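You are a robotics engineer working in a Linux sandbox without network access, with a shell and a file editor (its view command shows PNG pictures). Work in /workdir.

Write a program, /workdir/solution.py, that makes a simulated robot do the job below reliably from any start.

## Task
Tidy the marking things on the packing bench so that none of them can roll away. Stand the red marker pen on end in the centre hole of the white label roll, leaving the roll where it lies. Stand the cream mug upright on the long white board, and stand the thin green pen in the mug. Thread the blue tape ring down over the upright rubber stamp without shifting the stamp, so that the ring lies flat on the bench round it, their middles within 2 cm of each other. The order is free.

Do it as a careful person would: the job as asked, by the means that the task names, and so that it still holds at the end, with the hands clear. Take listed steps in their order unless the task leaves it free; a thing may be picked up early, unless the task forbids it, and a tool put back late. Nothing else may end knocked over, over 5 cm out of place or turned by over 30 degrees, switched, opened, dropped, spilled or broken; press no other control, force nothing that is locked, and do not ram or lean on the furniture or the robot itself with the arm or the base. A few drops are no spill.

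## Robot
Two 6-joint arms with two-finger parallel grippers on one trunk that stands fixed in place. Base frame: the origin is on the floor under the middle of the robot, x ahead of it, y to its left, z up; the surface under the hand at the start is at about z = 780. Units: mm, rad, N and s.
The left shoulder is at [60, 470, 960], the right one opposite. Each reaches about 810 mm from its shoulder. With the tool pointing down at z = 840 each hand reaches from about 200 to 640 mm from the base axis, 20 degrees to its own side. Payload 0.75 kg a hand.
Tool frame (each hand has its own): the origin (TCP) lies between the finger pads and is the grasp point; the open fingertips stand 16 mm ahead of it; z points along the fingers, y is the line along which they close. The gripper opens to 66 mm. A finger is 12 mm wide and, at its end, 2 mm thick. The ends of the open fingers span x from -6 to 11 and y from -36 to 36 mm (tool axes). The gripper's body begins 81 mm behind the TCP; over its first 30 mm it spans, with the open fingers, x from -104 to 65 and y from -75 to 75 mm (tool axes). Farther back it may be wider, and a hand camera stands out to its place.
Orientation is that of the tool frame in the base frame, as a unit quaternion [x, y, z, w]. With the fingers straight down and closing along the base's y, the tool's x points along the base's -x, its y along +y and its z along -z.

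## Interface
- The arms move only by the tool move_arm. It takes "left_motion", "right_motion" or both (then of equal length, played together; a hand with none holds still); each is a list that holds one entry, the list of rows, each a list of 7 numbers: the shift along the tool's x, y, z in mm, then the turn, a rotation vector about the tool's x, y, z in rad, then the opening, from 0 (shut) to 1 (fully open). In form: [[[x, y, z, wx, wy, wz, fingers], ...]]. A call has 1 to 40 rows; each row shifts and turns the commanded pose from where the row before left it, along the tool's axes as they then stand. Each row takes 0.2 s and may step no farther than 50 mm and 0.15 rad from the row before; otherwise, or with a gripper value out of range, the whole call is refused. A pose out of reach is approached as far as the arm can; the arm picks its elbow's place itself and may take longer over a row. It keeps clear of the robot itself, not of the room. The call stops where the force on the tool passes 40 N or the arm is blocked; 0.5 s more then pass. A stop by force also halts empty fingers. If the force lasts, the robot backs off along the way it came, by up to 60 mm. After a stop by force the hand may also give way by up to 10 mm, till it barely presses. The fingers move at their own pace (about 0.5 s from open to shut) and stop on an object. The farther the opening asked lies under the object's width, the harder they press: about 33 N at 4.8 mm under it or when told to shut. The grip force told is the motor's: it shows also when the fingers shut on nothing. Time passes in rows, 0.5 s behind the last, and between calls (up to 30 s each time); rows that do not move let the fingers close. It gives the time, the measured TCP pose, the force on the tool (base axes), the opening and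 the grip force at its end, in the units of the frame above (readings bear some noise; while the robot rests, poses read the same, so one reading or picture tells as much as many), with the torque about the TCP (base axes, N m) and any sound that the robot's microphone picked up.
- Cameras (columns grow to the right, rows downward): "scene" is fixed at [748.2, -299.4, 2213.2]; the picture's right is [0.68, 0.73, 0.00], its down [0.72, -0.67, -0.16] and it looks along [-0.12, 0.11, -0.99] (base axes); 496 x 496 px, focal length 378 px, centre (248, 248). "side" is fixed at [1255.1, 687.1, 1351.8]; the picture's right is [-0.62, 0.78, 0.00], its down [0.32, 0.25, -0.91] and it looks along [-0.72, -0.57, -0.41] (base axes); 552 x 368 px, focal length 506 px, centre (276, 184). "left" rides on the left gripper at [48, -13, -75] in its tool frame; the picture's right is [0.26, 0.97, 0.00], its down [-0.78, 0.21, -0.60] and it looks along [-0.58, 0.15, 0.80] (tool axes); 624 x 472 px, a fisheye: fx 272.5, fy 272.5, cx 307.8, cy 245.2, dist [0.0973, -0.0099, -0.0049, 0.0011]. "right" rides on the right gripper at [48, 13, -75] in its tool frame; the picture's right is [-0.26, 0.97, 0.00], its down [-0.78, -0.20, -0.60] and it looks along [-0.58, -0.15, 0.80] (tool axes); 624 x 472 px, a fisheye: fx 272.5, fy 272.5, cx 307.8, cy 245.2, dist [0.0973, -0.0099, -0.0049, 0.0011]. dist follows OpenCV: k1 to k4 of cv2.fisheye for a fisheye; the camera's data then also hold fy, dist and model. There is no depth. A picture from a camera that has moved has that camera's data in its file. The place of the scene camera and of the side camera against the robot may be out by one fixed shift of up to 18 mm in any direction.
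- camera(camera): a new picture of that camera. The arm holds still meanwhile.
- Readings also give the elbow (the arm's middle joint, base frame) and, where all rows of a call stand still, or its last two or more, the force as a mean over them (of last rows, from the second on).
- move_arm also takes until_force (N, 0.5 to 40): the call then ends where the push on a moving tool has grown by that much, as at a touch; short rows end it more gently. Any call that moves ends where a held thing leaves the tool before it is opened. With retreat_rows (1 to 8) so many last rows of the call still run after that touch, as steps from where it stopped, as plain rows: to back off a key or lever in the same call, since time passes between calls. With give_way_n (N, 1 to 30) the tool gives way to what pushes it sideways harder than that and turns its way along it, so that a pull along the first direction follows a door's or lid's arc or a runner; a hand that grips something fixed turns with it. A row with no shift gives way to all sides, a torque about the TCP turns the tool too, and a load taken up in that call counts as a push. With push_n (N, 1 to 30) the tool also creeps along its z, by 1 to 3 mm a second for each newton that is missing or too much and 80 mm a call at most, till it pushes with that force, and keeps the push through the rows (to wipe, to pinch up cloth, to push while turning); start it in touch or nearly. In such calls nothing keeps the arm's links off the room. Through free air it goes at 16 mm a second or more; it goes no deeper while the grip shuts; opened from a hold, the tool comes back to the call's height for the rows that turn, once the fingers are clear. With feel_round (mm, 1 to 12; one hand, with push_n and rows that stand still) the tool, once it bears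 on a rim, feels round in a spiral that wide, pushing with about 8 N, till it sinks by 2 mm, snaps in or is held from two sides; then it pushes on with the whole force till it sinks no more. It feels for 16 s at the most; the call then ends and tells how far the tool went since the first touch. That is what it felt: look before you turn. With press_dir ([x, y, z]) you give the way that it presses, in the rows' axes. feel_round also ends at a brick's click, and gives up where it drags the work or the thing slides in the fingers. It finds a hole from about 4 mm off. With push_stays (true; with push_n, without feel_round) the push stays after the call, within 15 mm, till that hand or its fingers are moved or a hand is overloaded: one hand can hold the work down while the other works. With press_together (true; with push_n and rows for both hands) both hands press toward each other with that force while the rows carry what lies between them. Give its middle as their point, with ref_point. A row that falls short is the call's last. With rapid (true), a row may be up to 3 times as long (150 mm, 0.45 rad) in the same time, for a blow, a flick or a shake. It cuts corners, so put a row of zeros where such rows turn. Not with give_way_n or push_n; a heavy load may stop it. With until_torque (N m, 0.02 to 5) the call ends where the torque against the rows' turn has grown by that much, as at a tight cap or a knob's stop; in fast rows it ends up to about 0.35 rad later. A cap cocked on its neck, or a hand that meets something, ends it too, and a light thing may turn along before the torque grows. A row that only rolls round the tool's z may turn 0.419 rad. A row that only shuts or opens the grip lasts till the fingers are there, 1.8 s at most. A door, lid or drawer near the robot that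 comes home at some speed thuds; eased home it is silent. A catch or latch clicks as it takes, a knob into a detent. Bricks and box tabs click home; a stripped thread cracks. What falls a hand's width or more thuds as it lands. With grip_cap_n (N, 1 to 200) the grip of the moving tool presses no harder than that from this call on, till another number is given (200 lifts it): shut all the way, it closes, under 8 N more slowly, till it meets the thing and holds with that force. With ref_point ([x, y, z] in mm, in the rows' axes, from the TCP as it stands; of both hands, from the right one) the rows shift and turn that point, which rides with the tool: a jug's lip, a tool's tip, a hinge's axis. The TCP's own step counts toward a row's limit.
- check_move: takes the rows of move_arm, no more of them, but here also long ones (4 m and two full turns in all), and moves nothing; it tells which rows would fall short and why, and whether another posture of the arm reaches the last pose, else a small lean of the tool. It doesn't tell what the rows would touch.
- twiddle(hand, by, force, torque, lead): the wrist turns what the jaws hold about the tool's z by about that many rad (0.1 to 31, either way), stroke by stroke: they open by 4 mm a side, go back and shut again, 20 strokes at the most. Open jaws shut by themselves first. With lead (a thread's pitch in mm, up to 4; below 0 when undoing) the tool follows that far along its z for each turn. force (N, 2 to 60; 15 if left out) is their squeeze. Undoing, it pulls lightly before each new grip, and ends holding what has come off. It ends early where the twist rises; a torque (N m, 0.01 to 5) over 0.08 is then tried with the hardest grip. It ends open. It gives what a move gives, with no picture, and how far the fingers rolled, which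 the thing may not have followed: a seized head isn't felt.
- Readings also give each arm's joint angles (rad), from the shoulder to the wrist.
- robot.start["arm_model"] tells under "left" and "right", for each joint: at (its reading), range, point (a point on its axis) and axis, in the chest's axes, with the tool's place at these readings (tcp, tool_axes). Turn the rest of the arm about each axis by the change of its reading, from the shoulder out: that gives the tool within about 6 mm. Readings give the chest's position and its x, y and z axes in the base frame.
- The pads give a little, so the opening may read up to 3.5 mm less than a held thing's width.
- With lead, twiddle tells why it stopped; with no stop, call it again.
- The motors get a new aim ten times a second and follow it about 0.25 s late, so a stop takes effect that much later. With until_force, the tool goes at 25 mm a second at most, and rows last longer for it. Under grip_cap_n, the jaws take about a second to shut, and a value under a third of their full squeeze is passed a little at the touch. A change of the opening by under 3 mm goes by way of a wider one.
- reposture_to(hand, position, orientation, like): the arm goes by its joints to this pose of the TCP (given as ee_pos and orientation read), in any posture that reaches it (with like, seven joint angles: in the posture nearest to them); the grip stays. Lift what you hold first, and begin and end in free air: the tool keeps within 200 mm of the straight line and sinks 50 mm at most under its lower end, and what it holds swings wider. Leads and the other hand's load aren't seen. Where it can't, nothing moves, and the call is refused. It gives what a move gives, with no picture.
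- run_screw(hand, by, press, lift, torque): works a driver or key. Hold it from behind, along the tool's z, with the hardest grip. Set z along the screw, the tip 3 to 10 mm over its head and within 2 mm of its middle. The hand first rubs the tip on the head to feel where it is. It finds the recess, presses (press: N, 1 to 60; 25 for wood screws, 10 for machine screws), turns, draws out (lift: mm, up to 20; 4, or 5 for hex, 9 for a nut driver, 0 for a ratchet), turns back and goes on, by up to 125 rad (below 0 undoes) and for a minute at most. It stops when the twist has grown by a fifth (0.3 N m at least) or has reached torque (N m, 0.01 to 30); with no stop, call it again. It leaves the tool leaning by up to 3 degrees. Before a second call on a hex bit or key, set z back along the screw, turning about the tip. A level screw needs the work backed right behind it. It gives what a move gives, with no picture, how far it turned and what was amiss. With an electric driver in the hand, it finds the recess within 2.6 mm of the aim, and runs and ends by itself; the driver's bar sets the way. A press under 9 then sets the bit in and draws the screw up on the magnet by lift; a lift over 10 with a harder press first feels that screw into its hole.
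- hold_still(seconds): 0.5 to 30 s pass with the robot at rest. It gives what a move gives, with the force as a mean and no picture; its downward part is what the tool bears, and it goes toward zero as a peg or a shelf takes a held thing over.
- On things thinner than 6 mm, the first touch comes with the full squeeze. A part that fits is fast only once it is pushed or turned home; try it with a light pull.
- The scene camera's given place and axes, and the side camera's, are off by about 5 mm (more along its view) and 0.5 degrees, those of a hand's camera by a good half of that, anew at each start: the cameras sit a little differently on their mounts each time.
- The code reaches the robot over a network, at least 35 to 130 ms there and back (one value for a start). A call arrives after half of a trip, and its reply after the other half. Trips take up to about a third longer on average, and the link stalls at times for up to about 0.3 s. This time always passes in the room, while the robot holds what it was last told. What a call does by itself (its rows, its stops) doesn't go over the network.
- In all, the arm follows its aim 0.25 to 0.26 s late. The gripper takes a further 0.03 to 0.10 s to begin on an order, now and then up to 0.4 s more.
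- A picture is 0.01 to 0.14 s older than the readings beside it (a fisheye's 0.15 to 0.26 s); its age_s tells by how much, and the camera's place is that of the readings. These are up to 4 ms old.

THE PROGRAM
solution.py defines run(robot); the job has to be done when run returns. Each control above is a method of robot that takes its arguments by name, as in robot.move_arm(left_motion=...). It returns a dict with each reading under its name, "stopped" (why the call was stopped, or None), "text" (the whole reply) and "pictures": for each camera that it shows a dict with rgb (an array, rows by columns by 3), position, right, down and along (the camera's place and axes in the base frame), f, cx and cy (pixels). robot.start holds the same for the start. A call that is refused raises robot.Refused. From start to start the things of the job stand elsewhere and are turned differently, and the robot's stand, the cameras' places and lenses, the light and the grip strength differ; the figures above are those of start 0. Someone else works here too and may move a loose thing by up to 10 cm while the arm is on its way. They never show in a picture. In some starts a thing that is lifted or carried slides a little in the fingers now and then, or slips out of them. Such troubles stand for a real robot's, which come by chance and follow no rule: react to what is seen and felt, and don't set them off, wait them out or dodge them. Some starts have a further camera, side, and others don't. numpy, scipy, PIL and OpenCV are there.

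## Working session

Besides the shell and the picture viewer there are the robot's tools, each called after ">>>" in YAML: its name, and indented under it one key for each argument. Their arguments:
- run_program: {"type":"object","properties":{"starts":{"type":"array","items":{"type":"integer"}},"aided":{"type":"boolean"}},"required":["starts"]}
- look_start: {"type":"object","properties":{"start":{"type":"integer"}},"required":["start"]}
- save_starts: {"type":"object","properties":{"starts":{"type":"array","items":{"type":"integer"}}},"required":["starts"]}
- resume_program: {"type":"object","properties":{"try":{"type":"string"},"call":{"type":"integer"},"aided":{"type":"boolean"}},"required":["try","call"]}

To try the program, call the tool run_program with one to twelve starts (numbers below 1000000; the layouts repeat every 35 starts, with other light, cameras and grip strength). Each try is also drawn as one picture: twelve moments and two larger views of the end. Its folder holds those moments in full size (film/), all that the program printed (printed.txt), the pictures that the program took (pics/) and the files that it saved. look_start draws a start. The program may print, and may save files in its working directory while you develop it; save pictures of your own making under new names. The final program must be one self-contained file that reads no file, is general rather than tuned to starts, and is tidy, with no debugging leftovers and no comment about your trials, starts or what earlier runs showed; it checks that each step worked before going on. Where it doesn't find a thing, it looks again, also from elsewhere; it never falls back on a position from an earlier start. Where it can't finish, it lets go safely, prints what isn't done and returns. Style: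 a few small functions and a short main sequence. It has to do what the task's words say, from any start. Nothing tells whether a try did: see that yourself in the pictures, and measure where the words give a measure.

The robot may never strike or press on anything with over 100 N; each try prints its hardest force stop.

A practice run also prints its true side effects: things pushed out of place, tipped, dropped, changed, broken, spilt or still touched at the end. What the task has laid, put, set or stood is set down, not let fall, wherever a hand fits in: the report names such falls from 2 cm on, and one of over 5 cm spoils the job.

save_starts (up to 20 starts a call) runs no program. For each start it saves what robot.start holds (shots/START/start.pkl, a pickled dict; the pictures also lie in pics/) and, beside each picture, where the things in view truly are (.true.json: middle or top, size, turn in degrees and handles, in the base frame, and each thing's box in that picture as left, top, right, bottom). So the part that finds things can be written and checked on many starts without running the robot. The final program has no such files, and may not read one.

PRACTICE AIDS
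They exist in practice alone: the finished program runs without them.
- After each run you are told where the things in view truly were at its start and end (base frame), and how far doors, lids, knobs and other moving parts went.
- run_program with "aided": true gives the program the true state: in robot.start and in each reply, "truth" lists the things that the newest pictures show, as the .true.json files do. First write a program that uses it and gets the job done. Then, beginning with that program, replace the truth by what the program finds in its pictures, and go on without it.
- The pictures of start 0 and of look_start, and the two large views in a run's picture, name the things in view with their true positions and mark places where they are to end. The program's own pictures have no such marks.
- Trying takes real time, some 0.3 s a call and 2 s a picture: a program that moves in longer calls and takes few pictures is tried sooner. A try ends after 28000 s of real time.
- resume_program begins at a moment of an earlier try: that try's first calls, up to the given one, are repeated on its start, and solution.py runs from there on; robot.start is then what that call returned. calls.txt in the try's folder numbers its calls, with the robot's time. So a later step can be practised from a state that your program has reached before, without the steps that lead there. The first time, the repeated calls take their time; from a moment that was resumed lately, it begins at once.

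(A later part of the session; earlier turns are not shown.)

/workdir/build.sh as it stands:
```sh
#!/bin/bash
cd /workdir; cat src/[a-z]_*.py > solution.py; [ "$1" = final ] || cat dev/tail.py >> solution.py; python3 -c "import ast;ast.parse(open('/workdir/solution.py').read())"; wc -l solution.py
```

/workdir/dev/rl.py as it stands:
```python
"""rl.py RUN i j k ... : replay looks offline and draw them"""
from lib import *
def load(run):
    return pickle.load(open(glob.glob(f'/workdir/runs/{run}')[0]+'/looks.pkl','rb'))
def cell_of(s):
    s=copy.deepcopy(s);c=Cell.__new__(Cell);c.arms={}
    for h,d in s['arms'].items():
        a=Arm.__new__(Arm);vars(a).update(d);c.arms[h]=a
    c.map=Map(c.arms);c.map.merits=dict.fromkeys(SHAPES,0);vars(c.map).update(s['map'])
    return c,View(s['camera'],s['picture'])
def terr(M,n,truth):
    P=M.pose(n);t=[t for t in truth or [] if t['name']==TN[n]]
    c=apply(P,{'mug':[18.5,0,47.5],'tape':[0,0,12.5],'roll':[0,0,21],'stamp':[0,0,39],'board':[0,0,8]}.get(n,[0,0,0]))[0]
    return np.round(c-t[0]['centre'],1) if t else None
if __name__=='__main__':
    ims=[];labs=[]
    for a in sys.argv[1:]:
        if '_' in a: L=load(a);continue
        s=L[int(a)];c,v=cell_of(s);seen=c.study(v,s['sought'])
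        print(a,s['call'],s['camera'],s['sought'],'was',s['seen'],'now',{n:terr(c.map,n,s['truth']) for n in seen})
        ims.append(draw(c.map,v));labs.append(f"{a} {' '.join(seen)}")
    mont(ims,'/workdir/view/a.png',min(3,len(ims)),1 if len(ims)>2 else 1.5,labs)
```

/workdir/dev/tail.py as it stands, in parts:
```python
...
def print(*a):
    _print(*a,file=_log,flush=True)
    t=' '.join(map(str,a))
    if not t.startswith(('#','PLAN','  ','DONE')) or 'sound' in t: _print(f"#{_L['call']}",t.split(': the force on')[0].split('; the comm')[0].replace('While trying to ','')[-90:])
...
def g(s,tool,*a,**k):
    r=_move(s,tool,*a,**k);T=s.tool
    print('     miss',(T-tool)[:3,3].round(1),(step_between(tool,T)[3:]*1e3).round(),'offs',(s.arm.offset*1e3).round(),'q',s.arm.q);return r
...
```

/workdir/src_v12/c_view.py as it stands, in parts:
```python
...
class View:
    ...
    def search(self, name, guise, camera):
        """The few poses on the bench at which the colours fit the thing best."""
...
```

>>> run_program:
  starts: [148,149,150,151,152,153,154,155,156,157]
  aided: true

```text
start 148: the program ran to its end; ended at 239 s after 93 calls; force stops 0; side effects: none; picture: runs/051_start148/film.png
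truly, at the start (base frame, mm): marker pen middle [235.0, 248.0, 789.0], turned 91.0 degrees; large label roll middle [394.0, 68.0, 801.0], turned 89.0 degrees; mug middle [438.0, 326.0, 827.0], turned -12.0 degrees; stop board middle [737.0, 160.0, 789.0], turned -171.0 degrees; pen middle [270.0, 76.0, 785.0], turned 148.0 degrees; masking tape middle [314.0, -158.0, 792.0], turned -7.0 degrees; packing bench top top [550.0, -390.0, 780.0], turned -90.0 degrees; rubber stamp middle [427.0, -49.0, 819.0], turned -90.0 degrees; backing paper strip middle [485.0, 50.0, 780.0], its own corners [[457.0, 132.0, 780.0], [484.0, -36.0, 781.0], [513.0, -32.0, 781.0], [487.0, 136.0, 780.0]], 100% lying open
truly, at the end (base frame, mm): marker pen middle [235.0, 248.0, 789.0], turned 91.0 degrees; large label roll middle [394.0, 68.0, 801.0], turned 89.0 degrees; mug middle [714.0, 297.0, 845.0], turned 84.0 degrees; stop board middle [737.0, 160.0, 789.0], turned -171.0 degrees; pen middle [719.0, 259.0, 870.0], turned -64.0 degrees; masking tape middle [314.0, -158.0, 792.0], turned -7.0 degrees; packing bench top top [550.0, -390.0, 780.0], turned -90.0 degrees
truly, parts that move: bulb box flap turns from 0 (shut) to 150 (open) degrees: 0 at the start, 0 to 0 on the way, 0 at the end; bulb box flap turns from 0 (shut) to 150 (open) degrees: 0 at the start, 0 to 0 on the way, 0 at the end; bulb box flap turns from 0 (shut) to 150 (open) degrees: 0 at the start, 0 to 0 on the way, 0 at the end
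#15 FORCED mug 0.76 [643. 269. 932.] (array([597., 416., 812.]), 89)
#15 stand the mug on the board: the left arm dropped
#40 stand the mug on the board: the mug does not go down at its place
picks  mug mug mug pen

start 149: the program ran to its end; ended at 170 s after 66 calls; force stops 0; side effects: none; picture: runs/051_start149/film.png
truly, at the start (base frame, mm): marker pen middle [339.0, 114.0, 789.0], turned -87.0 degrees; large label roll middle [410.0, 100.0, 801.0], turned -90.0 degrees; mug middle [275.0, 420.0, 827.0], turned 167.0 degrees; stop board middle [732.0, 127.0, 789.0], turned 150.0 degrees; pen middle [255.0, -4.0, 785.0], turned 87.0 degrees; masking tape middle [304.0, -269.0, 792.0], turned 167.0 degrees; packing bench top top [550.0, -390.0, 780.0], turned -90.0 degrees; rubber stamp middle [414.0, -161.0, 819.0], turned -90.0 degrees; backing paper strip middle [485.0, 50.0, 780.0], its own corners [[457.0, 132.0, 780.0], [484.0, -36.0, 781.0], [513.0, -32.0, 781.0], [487.0, 136.0, 780.0]], 100% lying open
truly, at the end (base frame, mm): marker pen middle [339.0, 114.0, 789.0], turned -87.0 degrees; large label roll middle [410.0, 100.0, 801.0], turned -90.0 degrees; mug middle [692.0, 74.0, 844.0], turned -104.0 degrees; stop board middle [732.0, 127.0, 789.0], turned 150.0 degrees; pen middle [686.0, 89.0, 862.0], turned 174.0 degrees; masking tape middle [304.0, -269.0, 792.0], turned 167.0 degrees; packing bench top top [550.0, -390.0, 780.0], turned -90.0 degrees
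truly, parts that move: bulb box flap turns from 0 (shut) to 150 (open) degrees: 0 at the start, 0 to 0 on the way, 0 at the end; bulb box flap turns from 0 (shut) to 150 (open) degrees: 0 at the start, 0 to 0 on the way, 0 at the end; bulb box flap turns from 0 (shut) to 150 (open) degrees: 0 at the start, 0 to 0 on the way, 0 at the end; bulb box flap turns from 0 (shut) to 150 (open) degrees: 0 at the start, 0 to 0 on the way, 0 at the end
#16 FORCED mug 0.67 [630. 229. 908.] (array([542., 278., 828.]), 2)
#16 stand the mug on the board: the left arm dropped
picks  mug mug pen

start 150: the program ran to its end; ended at 161 s after 63 calls; force stops 0; side effects: none; picture: runs/051_start150/film.png
truly, at the start (base frame, mm): marker pen middle [295.0, 184.0, 789.0], turned -141.0 degrees; large label roll middle [403.0, 70.0, 801.0], turned -92.0 degrees; mug middle [420.0, 394.0, 827.0], turned -150.0 degrees; stop board middle [701.0, 106.0, 788.0], turned -161.0 degrees; pen middle [274.0, 26.0, 785.0], turned -61.0 degrees; masking tape middle [450.0, -197.0, 792.0], turned 94.0 degrees; packing bench top top [550.0, -390.0, 780.0], turned -90.0 degrees; rubber stamp middle [400.0, -59.0, 819.0], turned -90.0 degrees; backing paper strip middle [485.0, 50.0, 780.0], its own corners [[457.0, 132.0, 780.0], [484.0, -36.0, 781.0], [513.0, -32.0, 781.0], [487.0, 136.0, 780.0]], 100% lying open
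truly, at the end (base frame, mm): marker pen middle [295.0, 184.0, 789.0], turned -141.0 degrees; large label roll middle [403.0, 70.0, 801.0], turned -92.0 degrees; mug middle [644.0, 198.0, 843.0], turned -116.0 degrees; stop board middle [701.0, 106.0, 788.0], turned -161.0 degrees; pen middle [662.0, 195.0, 869.0], turned 115.0 degrees; masking tape middle [450.0, -197.0, 792.0], turned 94.0 degrees; packing bench top top [550.0, -390.0, 780.0], turned -90.0 degrees
truly, parts that move: bulb box flap turns from 0 (shut) to 150 (open) degrees: 0 at the start, 0 to 0 on the way, 0 at the end; bulb box flap turns from 0 (shut) to 150 (open) degrees: 0 at the start, 0 to 0 on the way, 0 at the end; bulb box flap turns from 0 (shut) to 150 (open) degrees: 0 at the start, 0 to 0 on the way, 0 at the end
#15 FORCED mug 0.66 [582. 273. 927.] (array([570., 319., 829.]), 0)
#15 stand the mug on the board: the left arm dropped
picks  mug mug pen

start 151: the program ran to its end; ended at 237 s after 90 calls; force stops 0; side effects: none; picture: runs/051_start151/film.png
truly, at the start (base frame, mm): marker pen middle [263.0, 143.0, 789.0], turned 38.0 degrees; large label roll middle [365.0, -7.0, 801.0], turned 36.0 degrees; mug middle [338.0, 317.0, 827.0], turned 136.0 degrees; stop board middle [701.0, 49.0, 789.0], turned -161.0 degrees; pen middle [269.0, -205.0, 785.0], turned 142.0 degrees; masking tape middle [394.0, -397.0, 792.0], turned -74.0 degrees; packing bench top top [550.0, -490.0, 780.0], turned -90.0 degrees; rubber stamp middle [504.0, -234.0, 819.0], turned -90.0 degrees; backing paper strip middle [485.0, -50.0, 780.0], its own corners [[457.0, 32.0, 780.0], [484.0, -136.0, 781.0], [513.0, -132.0, 781.0], [487.0, 36.0, 780.0]],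 100% lying open
truly, at the end (base frame, mm): marker pen middle [263.0, 143.0, 789.0], turned 38.0 degrees; large label roll middle [365.0, -7.0, 801.0], turned 36.0 degrees; mug middle [647.0, 140.0, 845.0], turned -129.0 degrees; stop board middle [701.0, 49.0, 789.0], turned -161.0 degrees; pen middle [680.0, 151.0, 871.0], turned -5.0 degrees; masking tape middle [394.0, -397.0, 792.0], turned -74.0 degrees; packing bench top top [550.0, -490.0, 780.0], turned -90.0 degrees; cartoner's emergency stop middle [615.0, 770.0, 828.0], slid to 0.0 (shut 0.0, open 8.0)
truly, parts that move: bulb box flap turns from 0 (shut) to 150 (open) degrees: 0 at the start, 0 to 0 on the way, 0 at the end; bulb box flap turns from 0 (shut) to 150 (open) degrees: 0 at the start, 0 to 0 on the way, 0 at the end; bulb box flap turns from 0 (shut) to 150 (open) degrees: 0 at the start, 0 to 0 on the way, 0 at the end; cartoner's emergency stop slides from 0 (shut) to 8 (open) mm: 0 at the start, 0 to 0 on the way, 0 at the end
#15 FORCED mug 0.75 [622. 205. 915.] (array([528., 216., 828.]), 2)
#15 stand the mug on the board: the left arm dropped
picks  mug mug pen pen

start 152: the program ran to its end; ended at 211 s after 73 calls; force stops 0; side effects: none; picture: runs/051_start152/film.png
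truly, at the start (base frame, mm): marker pen middle [282.0, 205.0, 789.0], turned -73.0 degrees; large label roll middle [443.0, 42.0, 801.0], turned 105.0 degrees; mug middle [406.0, 376.0, 827.0], turned 75.0 degrees; stop board middle [719.0, 196.0, 789.0], turned -90.0 degrees; pen middle [310.0, -82.0, 785.0], turned 1.0 degrees; masking tape middle [398.0, -379.0, 792.0], turned -107.0 degrees; packing bench top top [600.0, -440.0, 780.0], turned -90.0 degrees; rubber stamp middle [460.0, -92.0, 819.0], turned -90.0 degrees; backing paper strip middle [535.0, 0.0, 780.0], its own corners [[507.0, 82.0, 780.0], [534.0, -86.0, 781.0], [563.0, -82.0, 781.0], [537.0, 86.0, 780.0]], 100% lying open
truly, at the end (base frame, mm): marker pen middle [282.0, 205.0, 789.0], turned -73.0 degrees; large label roll middle [443.0, 42.0, 801.0], turned 105.0 degrees; mug middle [606.0, 186.0, 844.0], turned -26.0 degrees; stop board middle [719.0, 196.0, 789.0], turned -90.0 degrees; pen middle [597.0, 216.0, 871.0], turned -96.0 degrees; masking tape middle [398.0, -379.0, 792.0], turned -107.0 degrees; packing bench top top [600.0, -440.0, 780.0], turned -90.0 degrees
truly, parts that move: bulb box flap turns from 0 (shut) to 150 (open) degrees: 0 at the start, 0 to 0 on the way, 0 at the end
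#16 FORCED mug 0.64 [534. 267. 915.] (array([449., 329., 811.]), 89)
#16 stand the mug on the board: the left arm dropped
picks  mug mug pen

start 153: the program ran to its end; ended at 203 s after 79 calls; force stops 0; side effects: none; picture: runs/051_start153/film.png
truly, at the start (base frame, mm): marker pen middle [282.0, 239.0, 789.0], turned -45.0 degrees; large label roll middle [410.0, 63.0, 801.0], turned 94.0 degrees; mug middle [422.0, 438.0, 827.0], turned -3.0 degrees; stop board middle [765.0, 217.0, 788.0], turned 84.0 degrees; pen middle [303.0, 49.0, 785.0], turned -97.0 degrees; masking tape middle [344.0, -207.0, 792.0], turned 34.0 degrees; packing bench top top [550.0, -390.0, 780.0], turned -90.0 degrees; rubber stamp middle [377.0, -84.0, 819.0], turned -90.0 degrees; backing paper strip middle [485.0, 50.0, 780.0], its own corners [[457.0, 132.0, 780.0], [484.0, -36.0, 781.0], [513.0, -32.0, 781.0], [487.0, 136.0, 780.0]], 100% lying open
truly, at the end (base frame, mm): marker pen middle [282.0, 239.0, 789.0], turned -45.0 degrees; large label roll middle [410.0, 63.0, 801.0], turned 94.0 degrees; mug middle [660.0, 243.0, 843.0], turned 39.0 degrees; stop board middle [765.0, 217.0, 788.0], turned 83.0 degrees; pen middle [664.0, 247.0, 870.0], turned -140.0 degrees; masking tape middle [344.0, -207.0, 792.0], turned 34.0 degrees; packing bench top top [550.0, -390.0, 780.0], turned -90.0 degrees
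truly, parts that move: bulb box flap turns from 0 (shut) to 150 (open) degrees: 0 at the start, 0 to 0 on the way, 0 at the end; bulb box flap turns from 0 (shut) to 150 (open) degrees: 0 at the start, 0 to 0 on the way, 0 at the end; bulb box flap turns from 0 (shut) to 150 (open) degrees: 0 at the start, 0 to 0 on the way, 0 at the end
#16 FORCED mug 0.74 [593. 290. 926.] (array([505., 215., 811.]), 89)
#16 stand the mug on the board: the left arm dropped
picks  mug mug pen

start 154: the program ran to its end; ended at 223 s after 90 calls; force stops 0; side effects: none; picture: runs/051_start154/film.png
truly, at the start (base frame, mm): marker pen middle [300.0, 304.0, 789.0], turned 62.0 degrees; large label roll middle [409.0, 59.0, 801.0], turned 95.0 degrees; mug middle [468.0, 381.0, 827.0], turned -153.0 degrees; stop board middle [645.0, 138.0, 789.0], turned 177.0 degrees; pen middle [297.0, -48.0, 785.0], turned 71.0 degrees; masking tape middle [266.0, -299.0, 792.0], turned -28.0 degrees; packing bench top top [550.0, -390.0, 780.0], turned -90.0 degrees; rubber stamp middle [407.0, -131.0, 819.0], turned -90.0 degrees; backing paper strip middle [485.0, 50.0, 780.0], its own corners [[457.0, 132.0, 780.0], [484.0, -36.0, 781.0], [513.0, -32.0, 781.0], [487.0, 136.0, 780.0]], 100% lying open
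truly, at the end (base frame, mm): marker pen middle [300.0, 304.0, 789.0], turned 62.0 degrees; large label roll middle [409.0, 59.0, 801.0], turned 95.0 degrees; mug middle [650.0, 220.0, 845.0], turned -97.0 degrees; stop board middle [645.0, 138.0, 789.0], turned 177.0 degrees; pen middle [631.0, 231.0, 871.0], turned -171.0 degrees; masking tape middle [266.0, -299.0, 792.0], turned -28.0 degrees; packing bench top top [550.0, -390.0, 780.0], turned -90.0 degrees; paper scrap middle [469.0, -768.0, 780.0], turned -90.0 degrees
truly, parts that move: bulb box flap turns from 0 (shut) to 150 (open) degrees: 0 at the start, 0 to 0 on the way, 0 at the end; bulb box flap turns from 0 (shut) to 150 (open) degrees: 0 at the start, 0 to 0 on the way, 0 at the end; bulb box flap turns from 0 (shut) to 150 (open) degrees: 0 at the start, 0 to 0 on the way, 0 at the end
#15 FORCED mug 0.87 [607. 240. 934.] (array([620., 295., 845.]), 0)
#15 stand the mug on the board: the left arm dropped
picks  mug mug mug mug mug pen

start 155: the program ran to its end; ended at 292 s after 44 calls; force stops 0; side effects: mug tipped; mug was let fall 3 cm into its place; picture: runs/051_start155/film.png
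truly, at the start (base frame, mm): marker pen middle [391.0, 293.0, 789.0], turned 179.0 degrees; large label roll middle [429.0, 89.0, 801.0], turned 1.0 degrees; mug middle [521.0, 459.0, 827.0], turned 101.0 degrees; stop board middle [757.0, 177.0, 789.0], turned -128.0 degrees; pen middle [314.0, -55.0, 785.0], turned -40.0 degrees; masking tape middle [504.0, -226.0, 792.0], turned 163.0 degrees; packing bench top top [600.0, -390.0, 780.0], turned -90.0 degrees; rubber stamp middle [485.0, -107.0, 819.0], turned -90.0 degrees; backing paper strip middle [535.0, 50.0, 780.0], its own corners [[507.0, 132.0, 780.0], [534.0, -36.0, 781.0], [563.0, -32.0, 781.0], [537.0, 136.0, 780.0]], 100% lying open
truly, at the end (base frame, mm): marker pen middle [391.0, 293.0, 789.0], turned 179.0 degrees; large label roll middle [429.0, 89.0, 801.0], turned 1.0 degrees; mug middle [647.0, 377.0, 819.0], turned 72.0 degrees; stop board middle [758.0, 176.0, 789.0], turned -128.0 degrees; pen middle [314.0, -55.0, 785.0], turned -40.0 degrees; masking tape middle [504.0, -226.0, 792.0], turned 163.0 degrees; packing bench top top [600.0, -390.0, 780.0], turned -90.0 degrees; paper scrap middle [519.0, -768.0, 780.0], turned -90.0 degrees
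#15 FORCED mug 0.63 [605. 335. 924.] (array([647., 377., 819.]), 73)
#15 stand the mug on the board: the left arm dropped
#29 stand the mug on the board: neither arm has a way to move the mug
#32 stand the mug on the board: neither arm has a way to move the mug
#35 stand the mug on the board: neither arm has a way to move the mug
#39 stand the mug on the board: neither arm has a way to move the mug
#43 stand the mug on the board: neither arm has a way to move the mug
#43 Not done: stand the mug on the board
#43 Not done: stand the pen in the mug
picks  mug mug mug mug mug mug

start 156: the program ran to its end; ended at 169 s after 72 calls; force stops 0; side effects: none; picture: runs/051_start156/film.png
truly, at the start (base frame, mm): marker pen middle [268.0, 275.0, 789.0], turned -115.0 degrees; large label roll middle [397.0, 49.0, 801.0], turned 90.0 degrees; mug middle [450.0, 226.0, 827.0], turned 162.0 degrees; stop board middle [737.0, 110.0, 788.0], turned 91.0 degrees; pen middle [296.0, 6.0, 785.0], turned 84.0 degrees; masking tape middle [334.0, -173.0, 792.0], turned 180.0 degrees; packing bench top top [550.0, -390.0, 780.0], turned -90.0 degrees; rubber stamp middle [358.0, -61.0, 819.0], turned -90.0 degrees; backing paper strip middle [485.0, 50.0, 780.0], its own corners [[457.0, 132.0, 780.0], [484.0, -36.0, 781.0], [513.0, -32.0, 781.0], [487.0, 136.0, 780.0]], 100% lying open
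truly, at the end (base frame, mm): marker pen middle [268.0, 275.0, 789.0], turned -115.0 degrees; large label roll middle [397.0, 49.0, 801.0], turned 90.0 degrees; mug middle [636.0, 104.0, 843.0], turned -9.0 degrees; stop board middle [737.0, 110.0, 788.0], turned 91.0 degrees; pen middle [596.0, 98.0, 871.0], turned -155.0 degrees; masking tape middle [334.0, -173.0, 792.0], turned 180.0 degrees; packing bench top top [550.0, -390.0, 780.0], turned -90.0 degrees
truly, parts that move: bulb box flap turns from 0 (shut) to 150 (open) degrees: 0 at the start, 0 to 0 on the way, 0 at the end; bulb box flap turns from 0 (shut) to 150 (open) degrees: 0 at the start, 0 to 0 on the way, 0 at the end; bulb box flap turns from 0 (shut) to 150 (open) degrees: 0 at the start, 0 to 0 on the way, 0 at the end; bulb box flap turns from 0 (shut) to 150 (open) degrees: 0 at the start, 0 to 0 on the way, 0 at the end
#15 FORCED mug 0.81 [602. 170. 928.] (array([543., 246., 811.]), 89)
#15 stand the mug on the board: the left arm dropped
picks  mug mug pen

start 157: the program ran to its end; ended at 370 s after 65 calls; force stops 0; side effects: mug tipped; picture: runs/051_start157/film.png
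truly, at the start (base frame, mm): marker pen middle [245.0, 282.0, 789.0], turned 130.0 degrees; large label roll middle [409.0, 44.0, 801.0], turned 1.0 degrees; mug middle [413.0, 417.0, 827.0], turned -24.0 degrees; stop board middle [729.0, 132.0, 789.0], turned -14.0 degrees; pen middle [280.0, 46.0, 785.0], turned 154.0 degrees; masking tape middle [295.0, -271.0, 792.0], turned -111.0 degrees; packing bench top top [550.0, -390.0, 780.0], turned -90.0 degrees; rubber stamp middle [452.0, -187.0, 819.0], turned -90.0 degrees; backing paper strip middle [485.0, 50.0, 780.0], its own corners [[457.0, 132.0, 780.0], [484.0, -36.0, 781.0], [513.0, -32.0, 781.0], [487.0, 136.0, 780.0]], 100% lying open
truly, at the end (base frame, mm): marker pen middle [245.0, 282.0, 789.0], turned 130.0 degrees; large label roll middle [409.0, 44.0, 801.0], turned 1.0 degrees; mug middle [720.0, 441.0, 812.0], turned -38.0 degrees; stop board middle [729.0, 132.0, 789.0], turned -14.0 degrees; pen middle [280.0, 46.0, 785.0], turned 154.0 degrees; masking tape middle [295.0, -271.0, 792.0], turned -111.0 degrees; packing bench top top [550.0, -390.0, 780.0], turned -90.0 degrees; paper scrap middle [469.0, -768.0, 780.0], turned -90.0 degrees
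truly, parts that move: bulb box flap turns from 0 (shut) to 150 (open) degrees: 0 at the start, 0 to 0 on the way, 0 at the end; bulb box flap turns from 0 (shut) to 150 (open) degrees: 0 at the start, 0 to 0 on the way, 0 at the end
#18 FORCED mug 0.77 [682. 276. 928.] (array([706., 427., 812.]), 89)
#18 stand the mug on the board: the left arm dropped
#53 stand the mug on the board: neither arm has a way to move the mug
#56 stand the mug on the board: neither arm has a way to move the mug
#58 stand the mug on the board: neither arm has a way to move the mug
#61 stand the mug on the board: neither arm has a way to move the mug
#64 stand the mug on the board: neither arm has a way to move the mug
#64 Not done: stand the mug on the board
#64 Not done: stand the pen in the mug
picks  mug mug mug mug mug mug mug
```

```bash
cd /workdir; f(){ python3 dev/log.py $1 $2 $3| sed 's/|board[^M]*//; s/board q[^M]*//; s/prepare\///g; s/ w=\(65\|35\).9//' | grep -v "insp/travel\|look_at/travel\|^PLAN.*None\|^PLAN none" | cut -c1-150; echo; }; f 051_start155 16 32; f 051_start157 19 53; f 051_start148 30 46; f 051_start154 16 50
```

```text
#16 l empty_hand/let_go/grip p[605,336,924] F[2,-1,0] w=28.1 
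#17 l let_go/rise/move p[605,335,962] F[-2,2,-9] w=28.1  miss [0.2 -0.9 -7.]
DONE? mug False
#18 l insp/_tr/travel p[566,354,1070] F[7,-2,-4] w=28.1 
#19 LOOK8 left ['mug'] f0.73 MISSED ['mug']
#20 LOOK9 left ['mug'] f0.75 MISSED ['mug']
#21 LOOK10 scene ['mug'] fNone mug q0.99 [-15. 14.8 -17.8] tilt 102/73
#22 l insp/_tr/travel p[572,388,1032] F[-24,2,-11] w=28.1 
#23 LOOK11 left ['mug'] f0.8 MISSED ['mug']
#24 LOOK12 left ['mug'] f0.8 MISSED ['mug']
#25 LOOK13 scene ['mug'] fNone mug q0.67 [-202.3 -334.9 38.3] tilt 16/73
#26 l insp/_tr/travel p[416,141,1092] F[18,-12,9] w=28.1 
#27 LOOK14 left ['mug'] f1.0 MISSED ['mug']
#28 LOOK15 left ['mug'] f0.98 MISSED ['mug']
#29 LOOK16 scene ['mug'] fNone mug q0.99 [-13.3 15.6 -17.8] tilt 102/73
While trying to stand the mug on the board: neither arm has a way to move the mug
DONE? mug False
#30 LOOK17 left ['board'] f0.95 
#31 l insp/_tr/travel p[551,413,1023] F[5,0,7] w=28.1 
#32 LOOK18 left ['mug'] f0.67 mug q0.59 [-6.3 5.9 -1.8] tilt 99/73
While trying to stand the mug on the board: neither arm has a way to move the mug
DONE? mug False

#19 l empty_hand/let_go/grip p[682,276,928] F[-22,3,-1] w=28.2 
#20 l let_go/rise/move p[681,276,962] F[-3,1,-10] w=28.2  miss [-0.7 0.6 -10.3]
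#21 l let_go/rise/move p[681,275,972] F[7,-1,-7] w=28.2  miss [-0.4 0.1 -0.8]
#22 l insp/_tr/travel p[648,358,1042] F[27,-2,4] w=28.2 
#23 LOOK10 left [] f1.0 
#24 l insp/_tr/travel p[648,358,1040] F[-25,0,-8] w=28.2 
#25 LOOK11 left [] f0.98 
DONE? mug False
#26 LOOK12 left ['mug'] f0.98 MISSED ['mug']
#27 LOOK13 scene ['mug'] fNone mug q0.72 [-287. -386.4 58.5] tilt 4/89
#28 l insp/_tr/travel p[331,64,1083] F[9,-14,4] w=28.2 
#29 LOOK14 left ['mug'] f0.97 MISSED ['mug']
#30 LOOK15 left ['mug'] f0.97 MISSED ['mug']
#31 LOOK16 scene ['mug'] fNone mug q0.84 [5.3 -1.4 -1.6] tilt 90/89
#32 l insp/_tr/travel p[627,438,1013] F[4,-1,7] w=28.2 
#33 LOOK17 left ['mug'] f1.0 mug q0.82 [6.4 -0.6 -1.7] tilt 90/89
PLAN left board 9.23 lean 51 [-0.36 0.99 1. 0.94 1.26 1.44] grip [-34. -12. 92.] -> [730. 214. 893.] -50 [-0.42 0.93 0.87 0.41 0.52 -0.53] 0.1s
#34 l pick/approach/_tr/travel p[606,366,846] F[-23,12,3] w=35.8 
#35 LOOK18 left [] f1.0 mug q0.81 [5.9 -1. -1.7] tilt 90/89
#36 l approach/settle/move p[617,400,816] F[5,-3,5] w=35.8  miss [-0.3 -2.6 1.1]
#37 LOOK19 left [] f0.93 mug q0.74 [5.9 -0.8 -1.8] tilt 90/89 
#38 l pick/approach/move p[632,429,812] F[-26,6,6] w=35.8  miss [-1.6 -1.9 -2.]
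#39 LOOK20 left [] f1.0 mug q0.77 [6.1 -1.4 -2.3] tilt 93/89 
#40 l pick/lift/grip p[633,431,812] F[-8,2,4] w=0.0 
#41 l pick/lift/let_go/grip p[633,431,812] F[-15,5,4] w=28.2 
#42 l let_go/rise/move p[636,432,910] F[-1,1,-9] w=28.2  miss [1.2 3.4 -0.7]
#43 l insp/_tr/travel p[646,442,1027] F[20,-3,1] w=28.2 
#44 LOOK21 left ['mug'] f1.0 MISSED ['mug']
#45 LOOK22 left ['mug'] f1.0 mug q0.74 [55.5 -146.6 -2.2] tilt 55/89 
#46 l insp/_tr/travel p[619,306,1029] F[28,-9,7] w=28.2 
#47 LOOK23 left ['mug'] f1.0 MISSED ['mug']
#48 LOOK24 left ['mug'] f1.0 MISSED ['mug']
#49 LOOK25 scene ['mug'] fNone mug q0.72 [-300.3 -402. 58.5] tilt 4/89
#50 l insp/_tr/travel p[331,66,1085] F[13,-21,8] w=28.2 
#51 LOOK26 left ['mug'] f0.97 MISSED ['mug']
#52 LOOK27 left ['mug'] f0.95 MISSED ['mug']
#53 LOOK28 scene ['mug'] fNone mug q0.65 [203.1 -504.8 15.5] tilt 0/89
While trying to stand the mug on the board: neither arm has a way to move the mug
DONE? mug False

#30 LOOK14 left [] f0.67 mug q0.79 [-0.9 0.7 -1.2] tilt 90/89
#31 l approach/settle/move p[511,447,828] F[-10,-2,4]  miss [0.5 -1. -1.2]
#32 l pick/approach/move p[530,424,831] F[-11,-1,6]  miss [-0.4 0.4 2.]
#33 LOOK15 left [] f0.87 mug q0.85 [-0.9 1.1 -1.1] tilt 90/89
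#34 l pick/lift/grip p[531,424,830] F[-12,-1,4] w=5.9 
#35 l lift/rise/move p[530,424,852] F[4,1,-13] w=5.2  miss [-0.9 0.5 -6.2]
#36 LOOK16 left [] fNone mug* q0.84 [-1.8 1.2 -0.5] tilt 76/77
#37 l lift/rise/move p[529,422,883] F[9,1,-11] w=4.8  miss [0.7 -0.6 3.9]
#38 LOOK17 left [] f0.62 MISSED ['mug']
#39 l lift/rise/move p[525,421,906] F[2,0,-14] w=4.8  miss [-1.5 0.5 -5.]
#40 LOOK18 left [] fNone mug* q0.78 [-1. 0.9 -1.1] tilt 42/43
While trying to stand the mug on the board: the mug does not go down at its place
#41 l empty_hand/rise/move p[522,421,946] F[2,-1,-13] w=4.8  miss [-0.8 0.3 0.2]
#42 l place/lower/_tr/travel p[223,34,921] F[1,-2,3] w=4.8 
#43 LOOK19 left [] f0.77 mug* q0.86 [1.4 -0.7 1.9] tilt 3/3
#44 l place/lower/move p[219,32,902] F[0,-2,4] w=4.8  miss [-1. -1.3 -2.1]
#45 LOOK20 left [] f0.75 mug* q0.91 [0.3 -0.3 2.5] tilt 1/2
#46 l place/lower/move p[219,34,880] F[1,-2,16] w=4.8  miss [-1.3 0.7 4.4]

#16 l empty_hand/let_go/grip p[607,240,934] F[-15,5,-1] w=28.1 
#17 l let_go/rise/move p[608,239,970] F[1,0,-8] w=28.1  miss [0.5 -1.4 -9.1]
#18 l insp/_tr/travel p[566,322,1053] F[20,-5,3] w=28.1 
#19 LOOK8 left [] f0.93 
#20 l insp/_tr/travel p[547,339,1030] F[18,-3,3] w=28.1 
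#21 LOOK9 left [] f0.92 
DONE? mug False
#22 LOOK10 left ['mug'] f0.92 mug q0.88 [5. -1.5 2.6] tilt 2/0
#23 l insp/_tr/travel p[555,296,1065] F[-19,9,-9] w=28.1 
#24 LOOK11 left ['mug'] f0.68 mug q0.84 [4.3 -2.2 3.1] tilt 1/0
PLAN left board 0.62 lean -31 [-0.34 0.55 1.45 0.49 0.75 -0.98] grip [-34. -12. 89.] -> [646. 289. 885.] -30 [-0.41 0.74 1.11 0.42 0.92 -0.89] 0.1s
#25 l pick/approach/_tr/travel p[586,338,972] F[18,-9,1] 
#26 LOOK12 left [] f0.93 mug q0.93 [3.9 -2.4 2.9] tilt 2/0 
#27 l approach/settle/move p[608,345,921] F[-13,4,2]  miss [0.1 1.3 -3.3]
#28 LOOK13 left [] f0.98 
#29 l pick/approach/move p[608,344,962] F[0,0,-9]  miss [-0.5 -0.2 0.3]
#30 l insp/_tr/travel p[572,363,1067] F[8,-2,-3] 
#31 LOOK14 left ['mug'] f1.0 mug q0.71 [6.7 -7.4 -10.9] tilt 3/0
#32 l insp/_tr/travel p[585,343,1034] F[22,-3,6] 
#33 LOOK15 left ['mug'] f0.98 mug q0.66 [6.6 -7.1 -10.9] tilt 4/0
PLAN left board 1.27 lean -28 [-0.33 0.76 1.08 0.25 0.86 -0.42] grip [-36. 0. 89.] -> [657. 273. 885.] -30 [-0.37 0.74 1.12 0.22 0.8 -0.43] 0.0s
#34 l pick/approach/_tr/travel p[640,296,958] F[-21,9,-3] 
#35 LOOK16 left [] f0.97 mug q0.68 [6.4 -5.4 -7.2] tilt 3/0
#36 l approach/settle/move p[661,302,918] F[-15,5,1]  miss [0.5 -0.7 -0.7]
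#37 LOOK17 left [] f0.98 
#38 l pick/approach/move p[659,306,958] F[-1,-1,-8]  miss [-0.1 1.9 3.3]
#39 l insp/_tr/travel p[582,344,1039] F[21,-3,5] 
#40 LOOK18 left ['mug'] f0.98 mug q0.71 [6.4 -5.6 -7.8] tilt 3/0
PLAN left board 1.11 lean -29 [-0.33 0.75 1.11 0.25 0.84 -0.44] grip [-36. 0. 89.] -> [657. 273. 885.] -30 [-0.37 0.74 1.12 0.22 0.8 -0.42] 0.0s
#41 l pick/approach/_tr/travel p[640,300,962] F[-8,3,2] 
#42 LOOK19 left [] f1.0 
#43 l pick/approach/move p[658,305,952] F[-23,8,-4]  miss [-1.5 1.4 -2.4]
#44 l insp/_tr/travel p[584,345,1041] F[18,-2,2] 
#45 LOOK20 left ['mug'] f0.95 mug q0.72 [4.7 -3. -3.3] tilt 2/0
PLAN left board 0.8 lean -29 [-0.3 0.71 1.17 0.17 0.76 -0.38] grip [-36. 0. 89.] -> [657. 273. 885.] -30 [-0.37 0.73 1.12 0.22 0.8 -0.42] 0.0s
#46 l pick/approach/_tr/travel p[635,311,961] F[-10,3,1] 
#47 LOOK21 left [] f0.95 mug q0.89 [4.1 -3. -1.] tilt 1/0
#48 l approach/settle/move p[654,309,919] F[-20,6,1]  miss [-0.7 -0.9 -0.7]
#49 LOOK22 left [] f0.97 mug q0.9 [3.9 -3. -0.9] tilt 1/0 
#50 l pick/approach/move p[653,310,888] F[4,-1,6]  miss [-0.7 0.8 -0.3]
```

```bash
cd /workdir/dev; python3 rl.py 051_start155 11 051_start157 17 20 051_start154 8 13 14
```

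```text
11 23 left ['mug'] was {'pen', 'marker', 'board', 'roll'} now {'board': array([-2.2,  1. , -0.9]), 'marker': array([-2.4, -1.7, -0.4]), 'roll': array([-2.6,  1.1, -0.1]), 'pen': array([-2.7,  2.5,  0. ])}
17 33 left ['mug'] was {'mug', 'marker', 'board'} now {'mug': array([ 6.4, -0.6, -1.7]), 'marker': array([ 3.8,  1. , -0.4]), 'board': array([ 3.1, -3.3, -1.1])}
20 39 left [] was {'mug'} now {'mug': array([ 6.1, -1.4, -2.3])}
8 19 left [] was {'board', 'stamp', 'roll'} now {'board': array([ 5.9, -3.5, -1. ]), 'stamp': None, 'roll': array([ 5.5, -2.9, -0.2])}
13 28 left [] was set() now {}
14 31 left ['mug'] was {'roll', 'board', 'stamp', 'pen', 'mug'} now {'roll': array([ 4.6, -2. , -0.2]), 'board': array([ 4.6, -2.7, -1. ]), 'stamp': None, 'pen': array([ 3. , -2.8,  0. ]), 'mug': array([  6.7,  -7.4, -10.9])}
```

View /workdir/view/a.png

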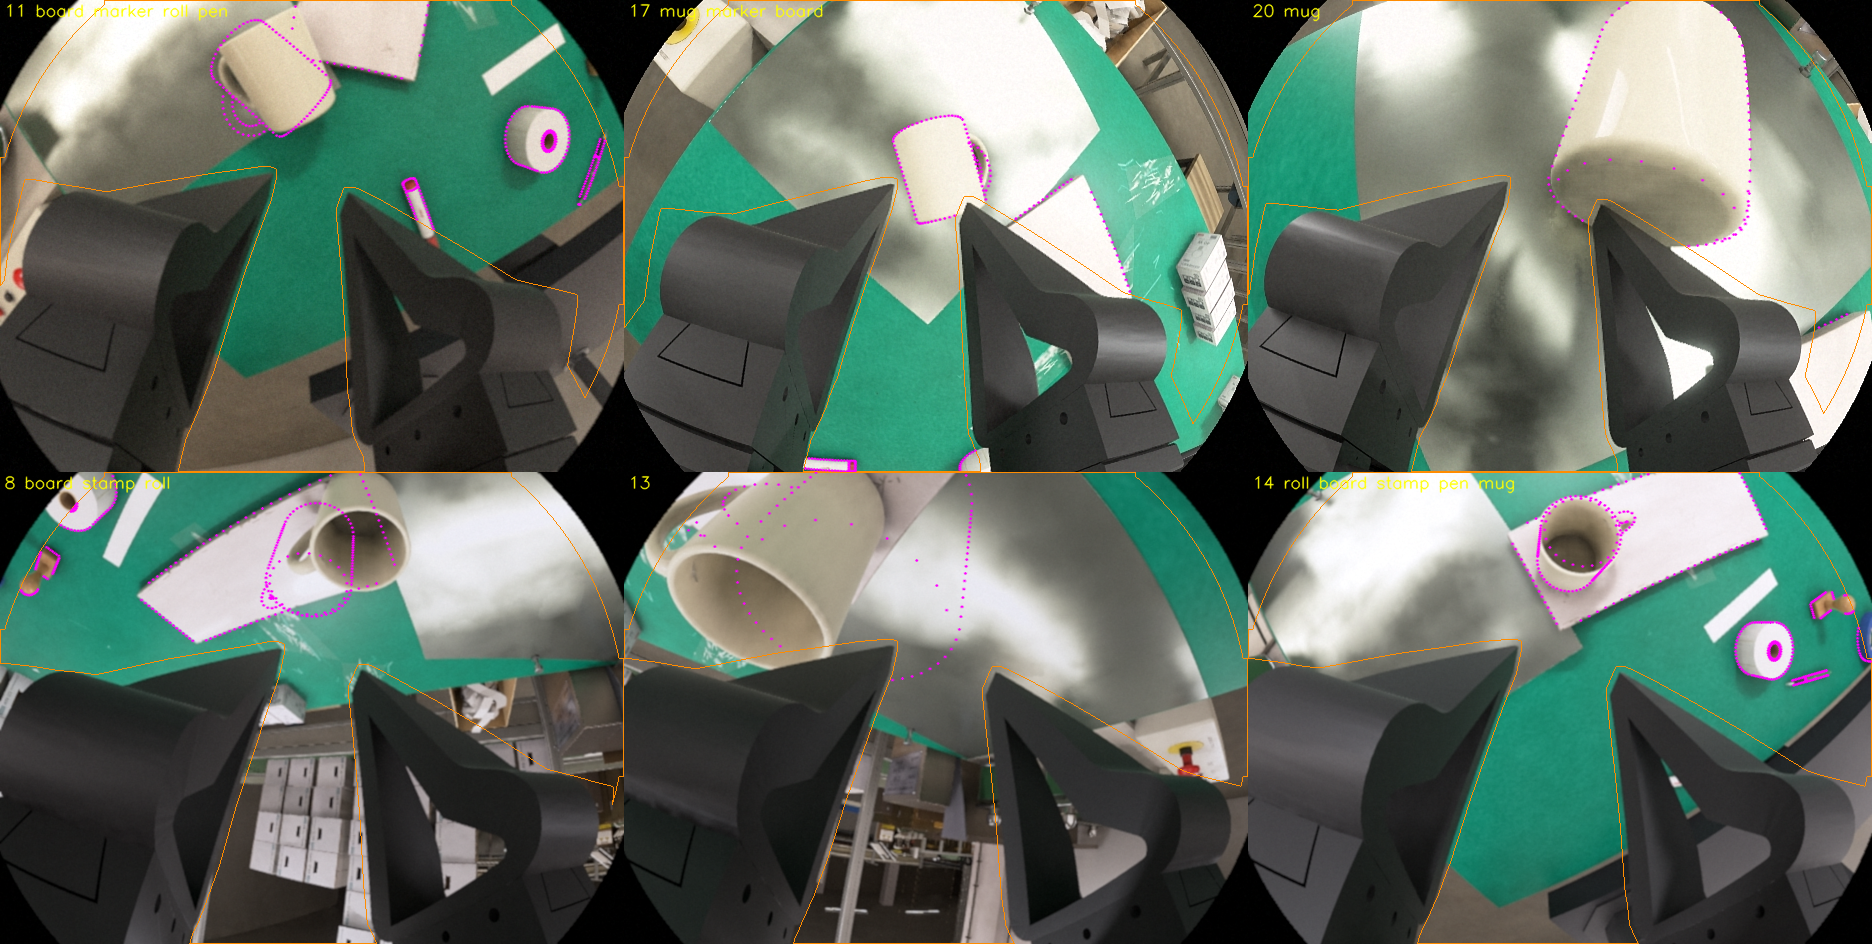

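```bash
cd /workdir/dev; cat > /tmp/e.py <<'EOF'
import glob,re,numpy as np
H=[];S=[]
for f in sorted(glob.glob('/workdir/runs/0[2-9]*/log.txt')):
    L=open(f).read().split('\n');top=None;t=[]
    for l in L:
        m=re.search(r'p=\[([^\]]*)\]',l)
        if not m: continue
        p=np.array(eval(m[1]))
        if 'lift/grip' in l: g=p;t=[]
        if 'lift/rise' in l: r=p
        if 'lower/travel' in l or 'lower/_tr/travel' in l: t.append((p,l))
        if 'left the tool' in l and t: S.append((f.split('/')[3],p.round(),round(p[2]-g[2]),re.search(r'n=\d+',l)[0],re.search(r'row \d+|$',l)[0]))
        if 'place/let_go/grip' in l:
            if t: H.append((t[0][0][2]-p[2],r[2]-g[2]))
            break
H=np.array(H);print(len(H),np.percentile(H,[0,5,25,50,75,95,100],axis=0).T.round())
for s in S: print(s)
EOF
python3 /tmp/e.py; cd ..; for r in 017_start37 021_start9 024_start46 026_start72 027_start70 028_start84; do grep -m1 -A12 "left the tool" runs/$r/log.txt | grep -m1 "DONE"; done
```

```text
DONE? mug False
DONE? mug False
DONE? mug False
DONE? mug False
DONE? mug False
DONE? mug FalseTraceback (most recent call last):
  File "/tmp/e.py", line 12, in <module>
    if 'left the tool' in l and t: S.append((f.split('/')[3],p.round(),round(p[2]-g[2]),re.search(r'n=\d+',l)[0],re.search(r'row \d+|$',l)[0]))
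                                                                                  ^
NameError: name 'g' is not defined
```

```bash
cd /workdir/dev; sed -i "s/^H=\[\];S=\[\]/H=[];S=[];g=r=np.zeros(3)/; s/'lift\/grip'/'lift\/grip' in l or 'pick\/grip'/; s/'lift\/rise'/'lift\/rise' in l or 'pick\/rise'/" /tmp/e.py; python3 /tmp/e.py; cd ..; python3 dev/log.py 046_start34 10 20 | cut -c1-200
```

```text
117 [[  8.  17.  29.  32.  36.  47. 129.]
 [ 18.  21.  22.  24.  25.  79. 110.]]
('020_start14', array([582., 306., 959.]), 959, 'n=2', 'row 2')
('021_start9', array([439., 326., 898.]), 25, 'n=29', 'row 10')
('024_start46', array([586., 149., 903.]), 32, 'n=26', 'row 21')
('026_start72', array([400., 237., 897.]), 26, 'n=29', 'row 9')
('027_start70', array([522., 308., 901.]), 26, 'n=23', 'row 11')
('028_start84', array([539., 342., 913.]), 46, 'n=18', 'row 11')
#10 l pick/lift/grip p[430,261,869] F[2,-1,7] w=5.7 
#11 l pick/lift/rise/move p[428,262,892] F[-2,0,-13] w=5.7  miss [-2.7 3. -6.9]
#12 LOOK7 left [] f0.6 mug* q0.79 [-5.8 -6.4 -0.2] tilt 2/2|board q0.98 [-4.9 -5.9 -1.1] tilt 0/0
PLAN left board 0.38 lean -24 [-0.35 0.22 1.93 -0.49 0.82 1.32] grip [-4. 35. 89.] -> [622. 232. 885.] -25 [-0.33 0.74 1.08 -0.28 0.96 0.69] 0.0s
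#13 l place/lower/travel p[604,246,922] F[-25,8,-6] w=5.7 
#14 LOOK8 left [] f0.6 mug* q0.8 [-4.8 -5.6 -0.3] tilt 2/2|board q0.98 [-4.7 -6.1 -1.1] tilt 0/0 
#15 l place/lower/move p[627,237,888] F[-24,9,2] w=5.7  miss [0.9 1. 6.2]
#16 LOOK9 left [] fNone mug* q0.82 [-4.8 -4.8 -0.3] tilt 3/1 
#17 l place/let_go/grip p[627,237,887] F[-5,1,-2] w=27.5 
#18 l place/let_go/rise/move p[628,236,948] F[-2,1,-9] w=27.5  miss [0.7 -1.5 0.3]
#19 l insp/travel p[591,322,1054] F[23,-6,5] w=27.5 
#20 LOOK10 left [] f0.97 mug q0.74 [-4.1 -7.1 -2.] tilt 1/0|board q0.97 [-4.6 -6.4 -1.1] tilt 0/0 
DONE? mug True
```

```bash
cd /workdir; ./build.sh final; cp solution.py /tmp/final_v12.py; diff /tmp/final_v11.py solution.py; awk 'length>130' solution.py | wc -l; grep -n "open(\|pickle\|truth" solution.py
```

```text
1366 solution.py
302,303c302,303
<                     [("cream", np.r_[[47 * Z], circle(34, 6, 8), circle(34, 90, 8), HANDLE[2:11]])],
<                     np.r_[grid([0], [-50, 50], [10, 35, 60, 85]), grid([0], [-28, 28], [-22, 117])], 36, 80, toppled=True)
---
>                     [("bright", np.r_[[47 * Z], circle(30, 10, 8), circle(30, 80, 8)]), ("thing", HANDLE[2:11])],
>                     np.r_[grid([0], [-50, 50], [10, 35, 60, 85]), grid([0], [-28, 28], [-22, 117])], 36, 80, "dim", True)
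357a358
>     bright = plain * ramp(r / light, 0.85, 1.15)
359c360
<                 blue=blue, red=red, wood=warm * (1 - red),
---
>                 blue=blue, red=red, wood=warm * (1 - red), bright=bright, dim=1 - bright,
384c385
<             spread = angle * np.polyval([*picture["dist"][::-1], 1], angle ** 2)
---
>             distance = angle * np.polyval([*picture["dist"][::-1], 1], angle ** 2)
386c387
<             spread = np.tan(angle)
---
>             distance = np.tan(angle)
388c389
<         return points[..., :2] * (spread / radius)[..., None] * focal + [picture["cx"] - 0.5, picture["cy"] - 0.5]
---
>         return points[..., :2] * (distance / radius)[..., None] * focal + [picture["cx"] - 0.5, picture["cy"] - 0.5]
524a526,531
> def spread(pose, errors):
>     """The covariance, in a pose's own axes, of errors along and about the base's axes."""
>     axes = np.kron(np.eye(2), pose[:3, :3])
>     return axes.T @ np.diag(np.square(errors)) @ axes
> 
> 
535a543
>         self.refuted = {name: [] for name in SHAPES}
583c591
<         """Start afresh with a thing at rest at this pose, with errors along and about the base's axes."""
---
>         """Start afresh with a thing at rest at about this pose."""
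585,586c593,594
<         self.anchors[name], axes = pose, np.kron(np.eye(2), pose[:3, :3])
<         self.loosen(self.index[name], 0, axes.T @ np.diag(np.square(errors)) @ axes)
---
>         self.anchors[name] = pose
>         self.loosen(self.index[name], 0, spread(pose, errors))
615a624,628
>     def refute(self, name):
>         """Forget a thing that a close look did not show, and note the place, where the fixed camera may err again."""
>         self.refuted[name].append(self.pose(name)[:2, 3])
>         self.forget(name)
> 
660c673,675
<         return fit.quality * max(view.likeness(name, guise, fit.pose) for guise in self.guises(name))
---
>         place = (self.camera(view) @ fit.pose)[:2, 3]
>         doubts = sum(norm(place - other) < 25 for other in self.refuted[name] if view.camera == "scene")
>         return fit.quality * 0.4 ** doubts * max(view.likeness(name, guise, fit.pose) for guise in self.guises(name))
683c698
<                 if fit.good and has_room and self.merit(view, name, fit) > 0.18 and (fit.quality > 0.85 or not guise.toppled):
---
>                 if fit.good and has_room and self.merit(view, name, fit) > 0.18 and (fit.quality > 0.83 or not guise.toppled):
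698,704c713,714
<     def observe(self, view, name, sought):
<         """Whether a thing shows in the picture; a held one may have slid or swung since the last."""
<         if name not in self.holder:
<             return self.find(view, name) if sought else name in self.anchors and self.track(view, name)
<         if view.camera != self.holder[name]:
<             return False
<         plays = [self.play(name, *way) for way in (FIRM, SLID, SWUNG)]
---
>     def allow(self, view, name, plays):
>         """Widen a thing's covariance by the first of these plays, or by another if it then fits clearly better."""
708c718,728
<         return self.track(view, name)
---
> 
>     def observe(self, view, name, sought):
>         """Whether a thing shows in the picture; a held one may have slid or swung since the last, a tipped mug rolled."""
>         if name in self.holder:
>             if view.camera != self.holder[name]:
>                 return False
>             self.allow(view, name, [self.play(name, *way) for way in (FIRM, SLID, SWUNG)])
>             return self.track(view, name)
>         if name == "mug" and name in self.anchors and self.up(name)[2] < 0.95:
>             self.allow(view, name, [0, spread(self.pose(name), ASKEW)])
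>         return self.find(view, name) if sought else name in self.anchors and self.track(view, name)
1147c1167
<             cell.map.forget(name)
---
>             cell.map.refute(name)
0
```

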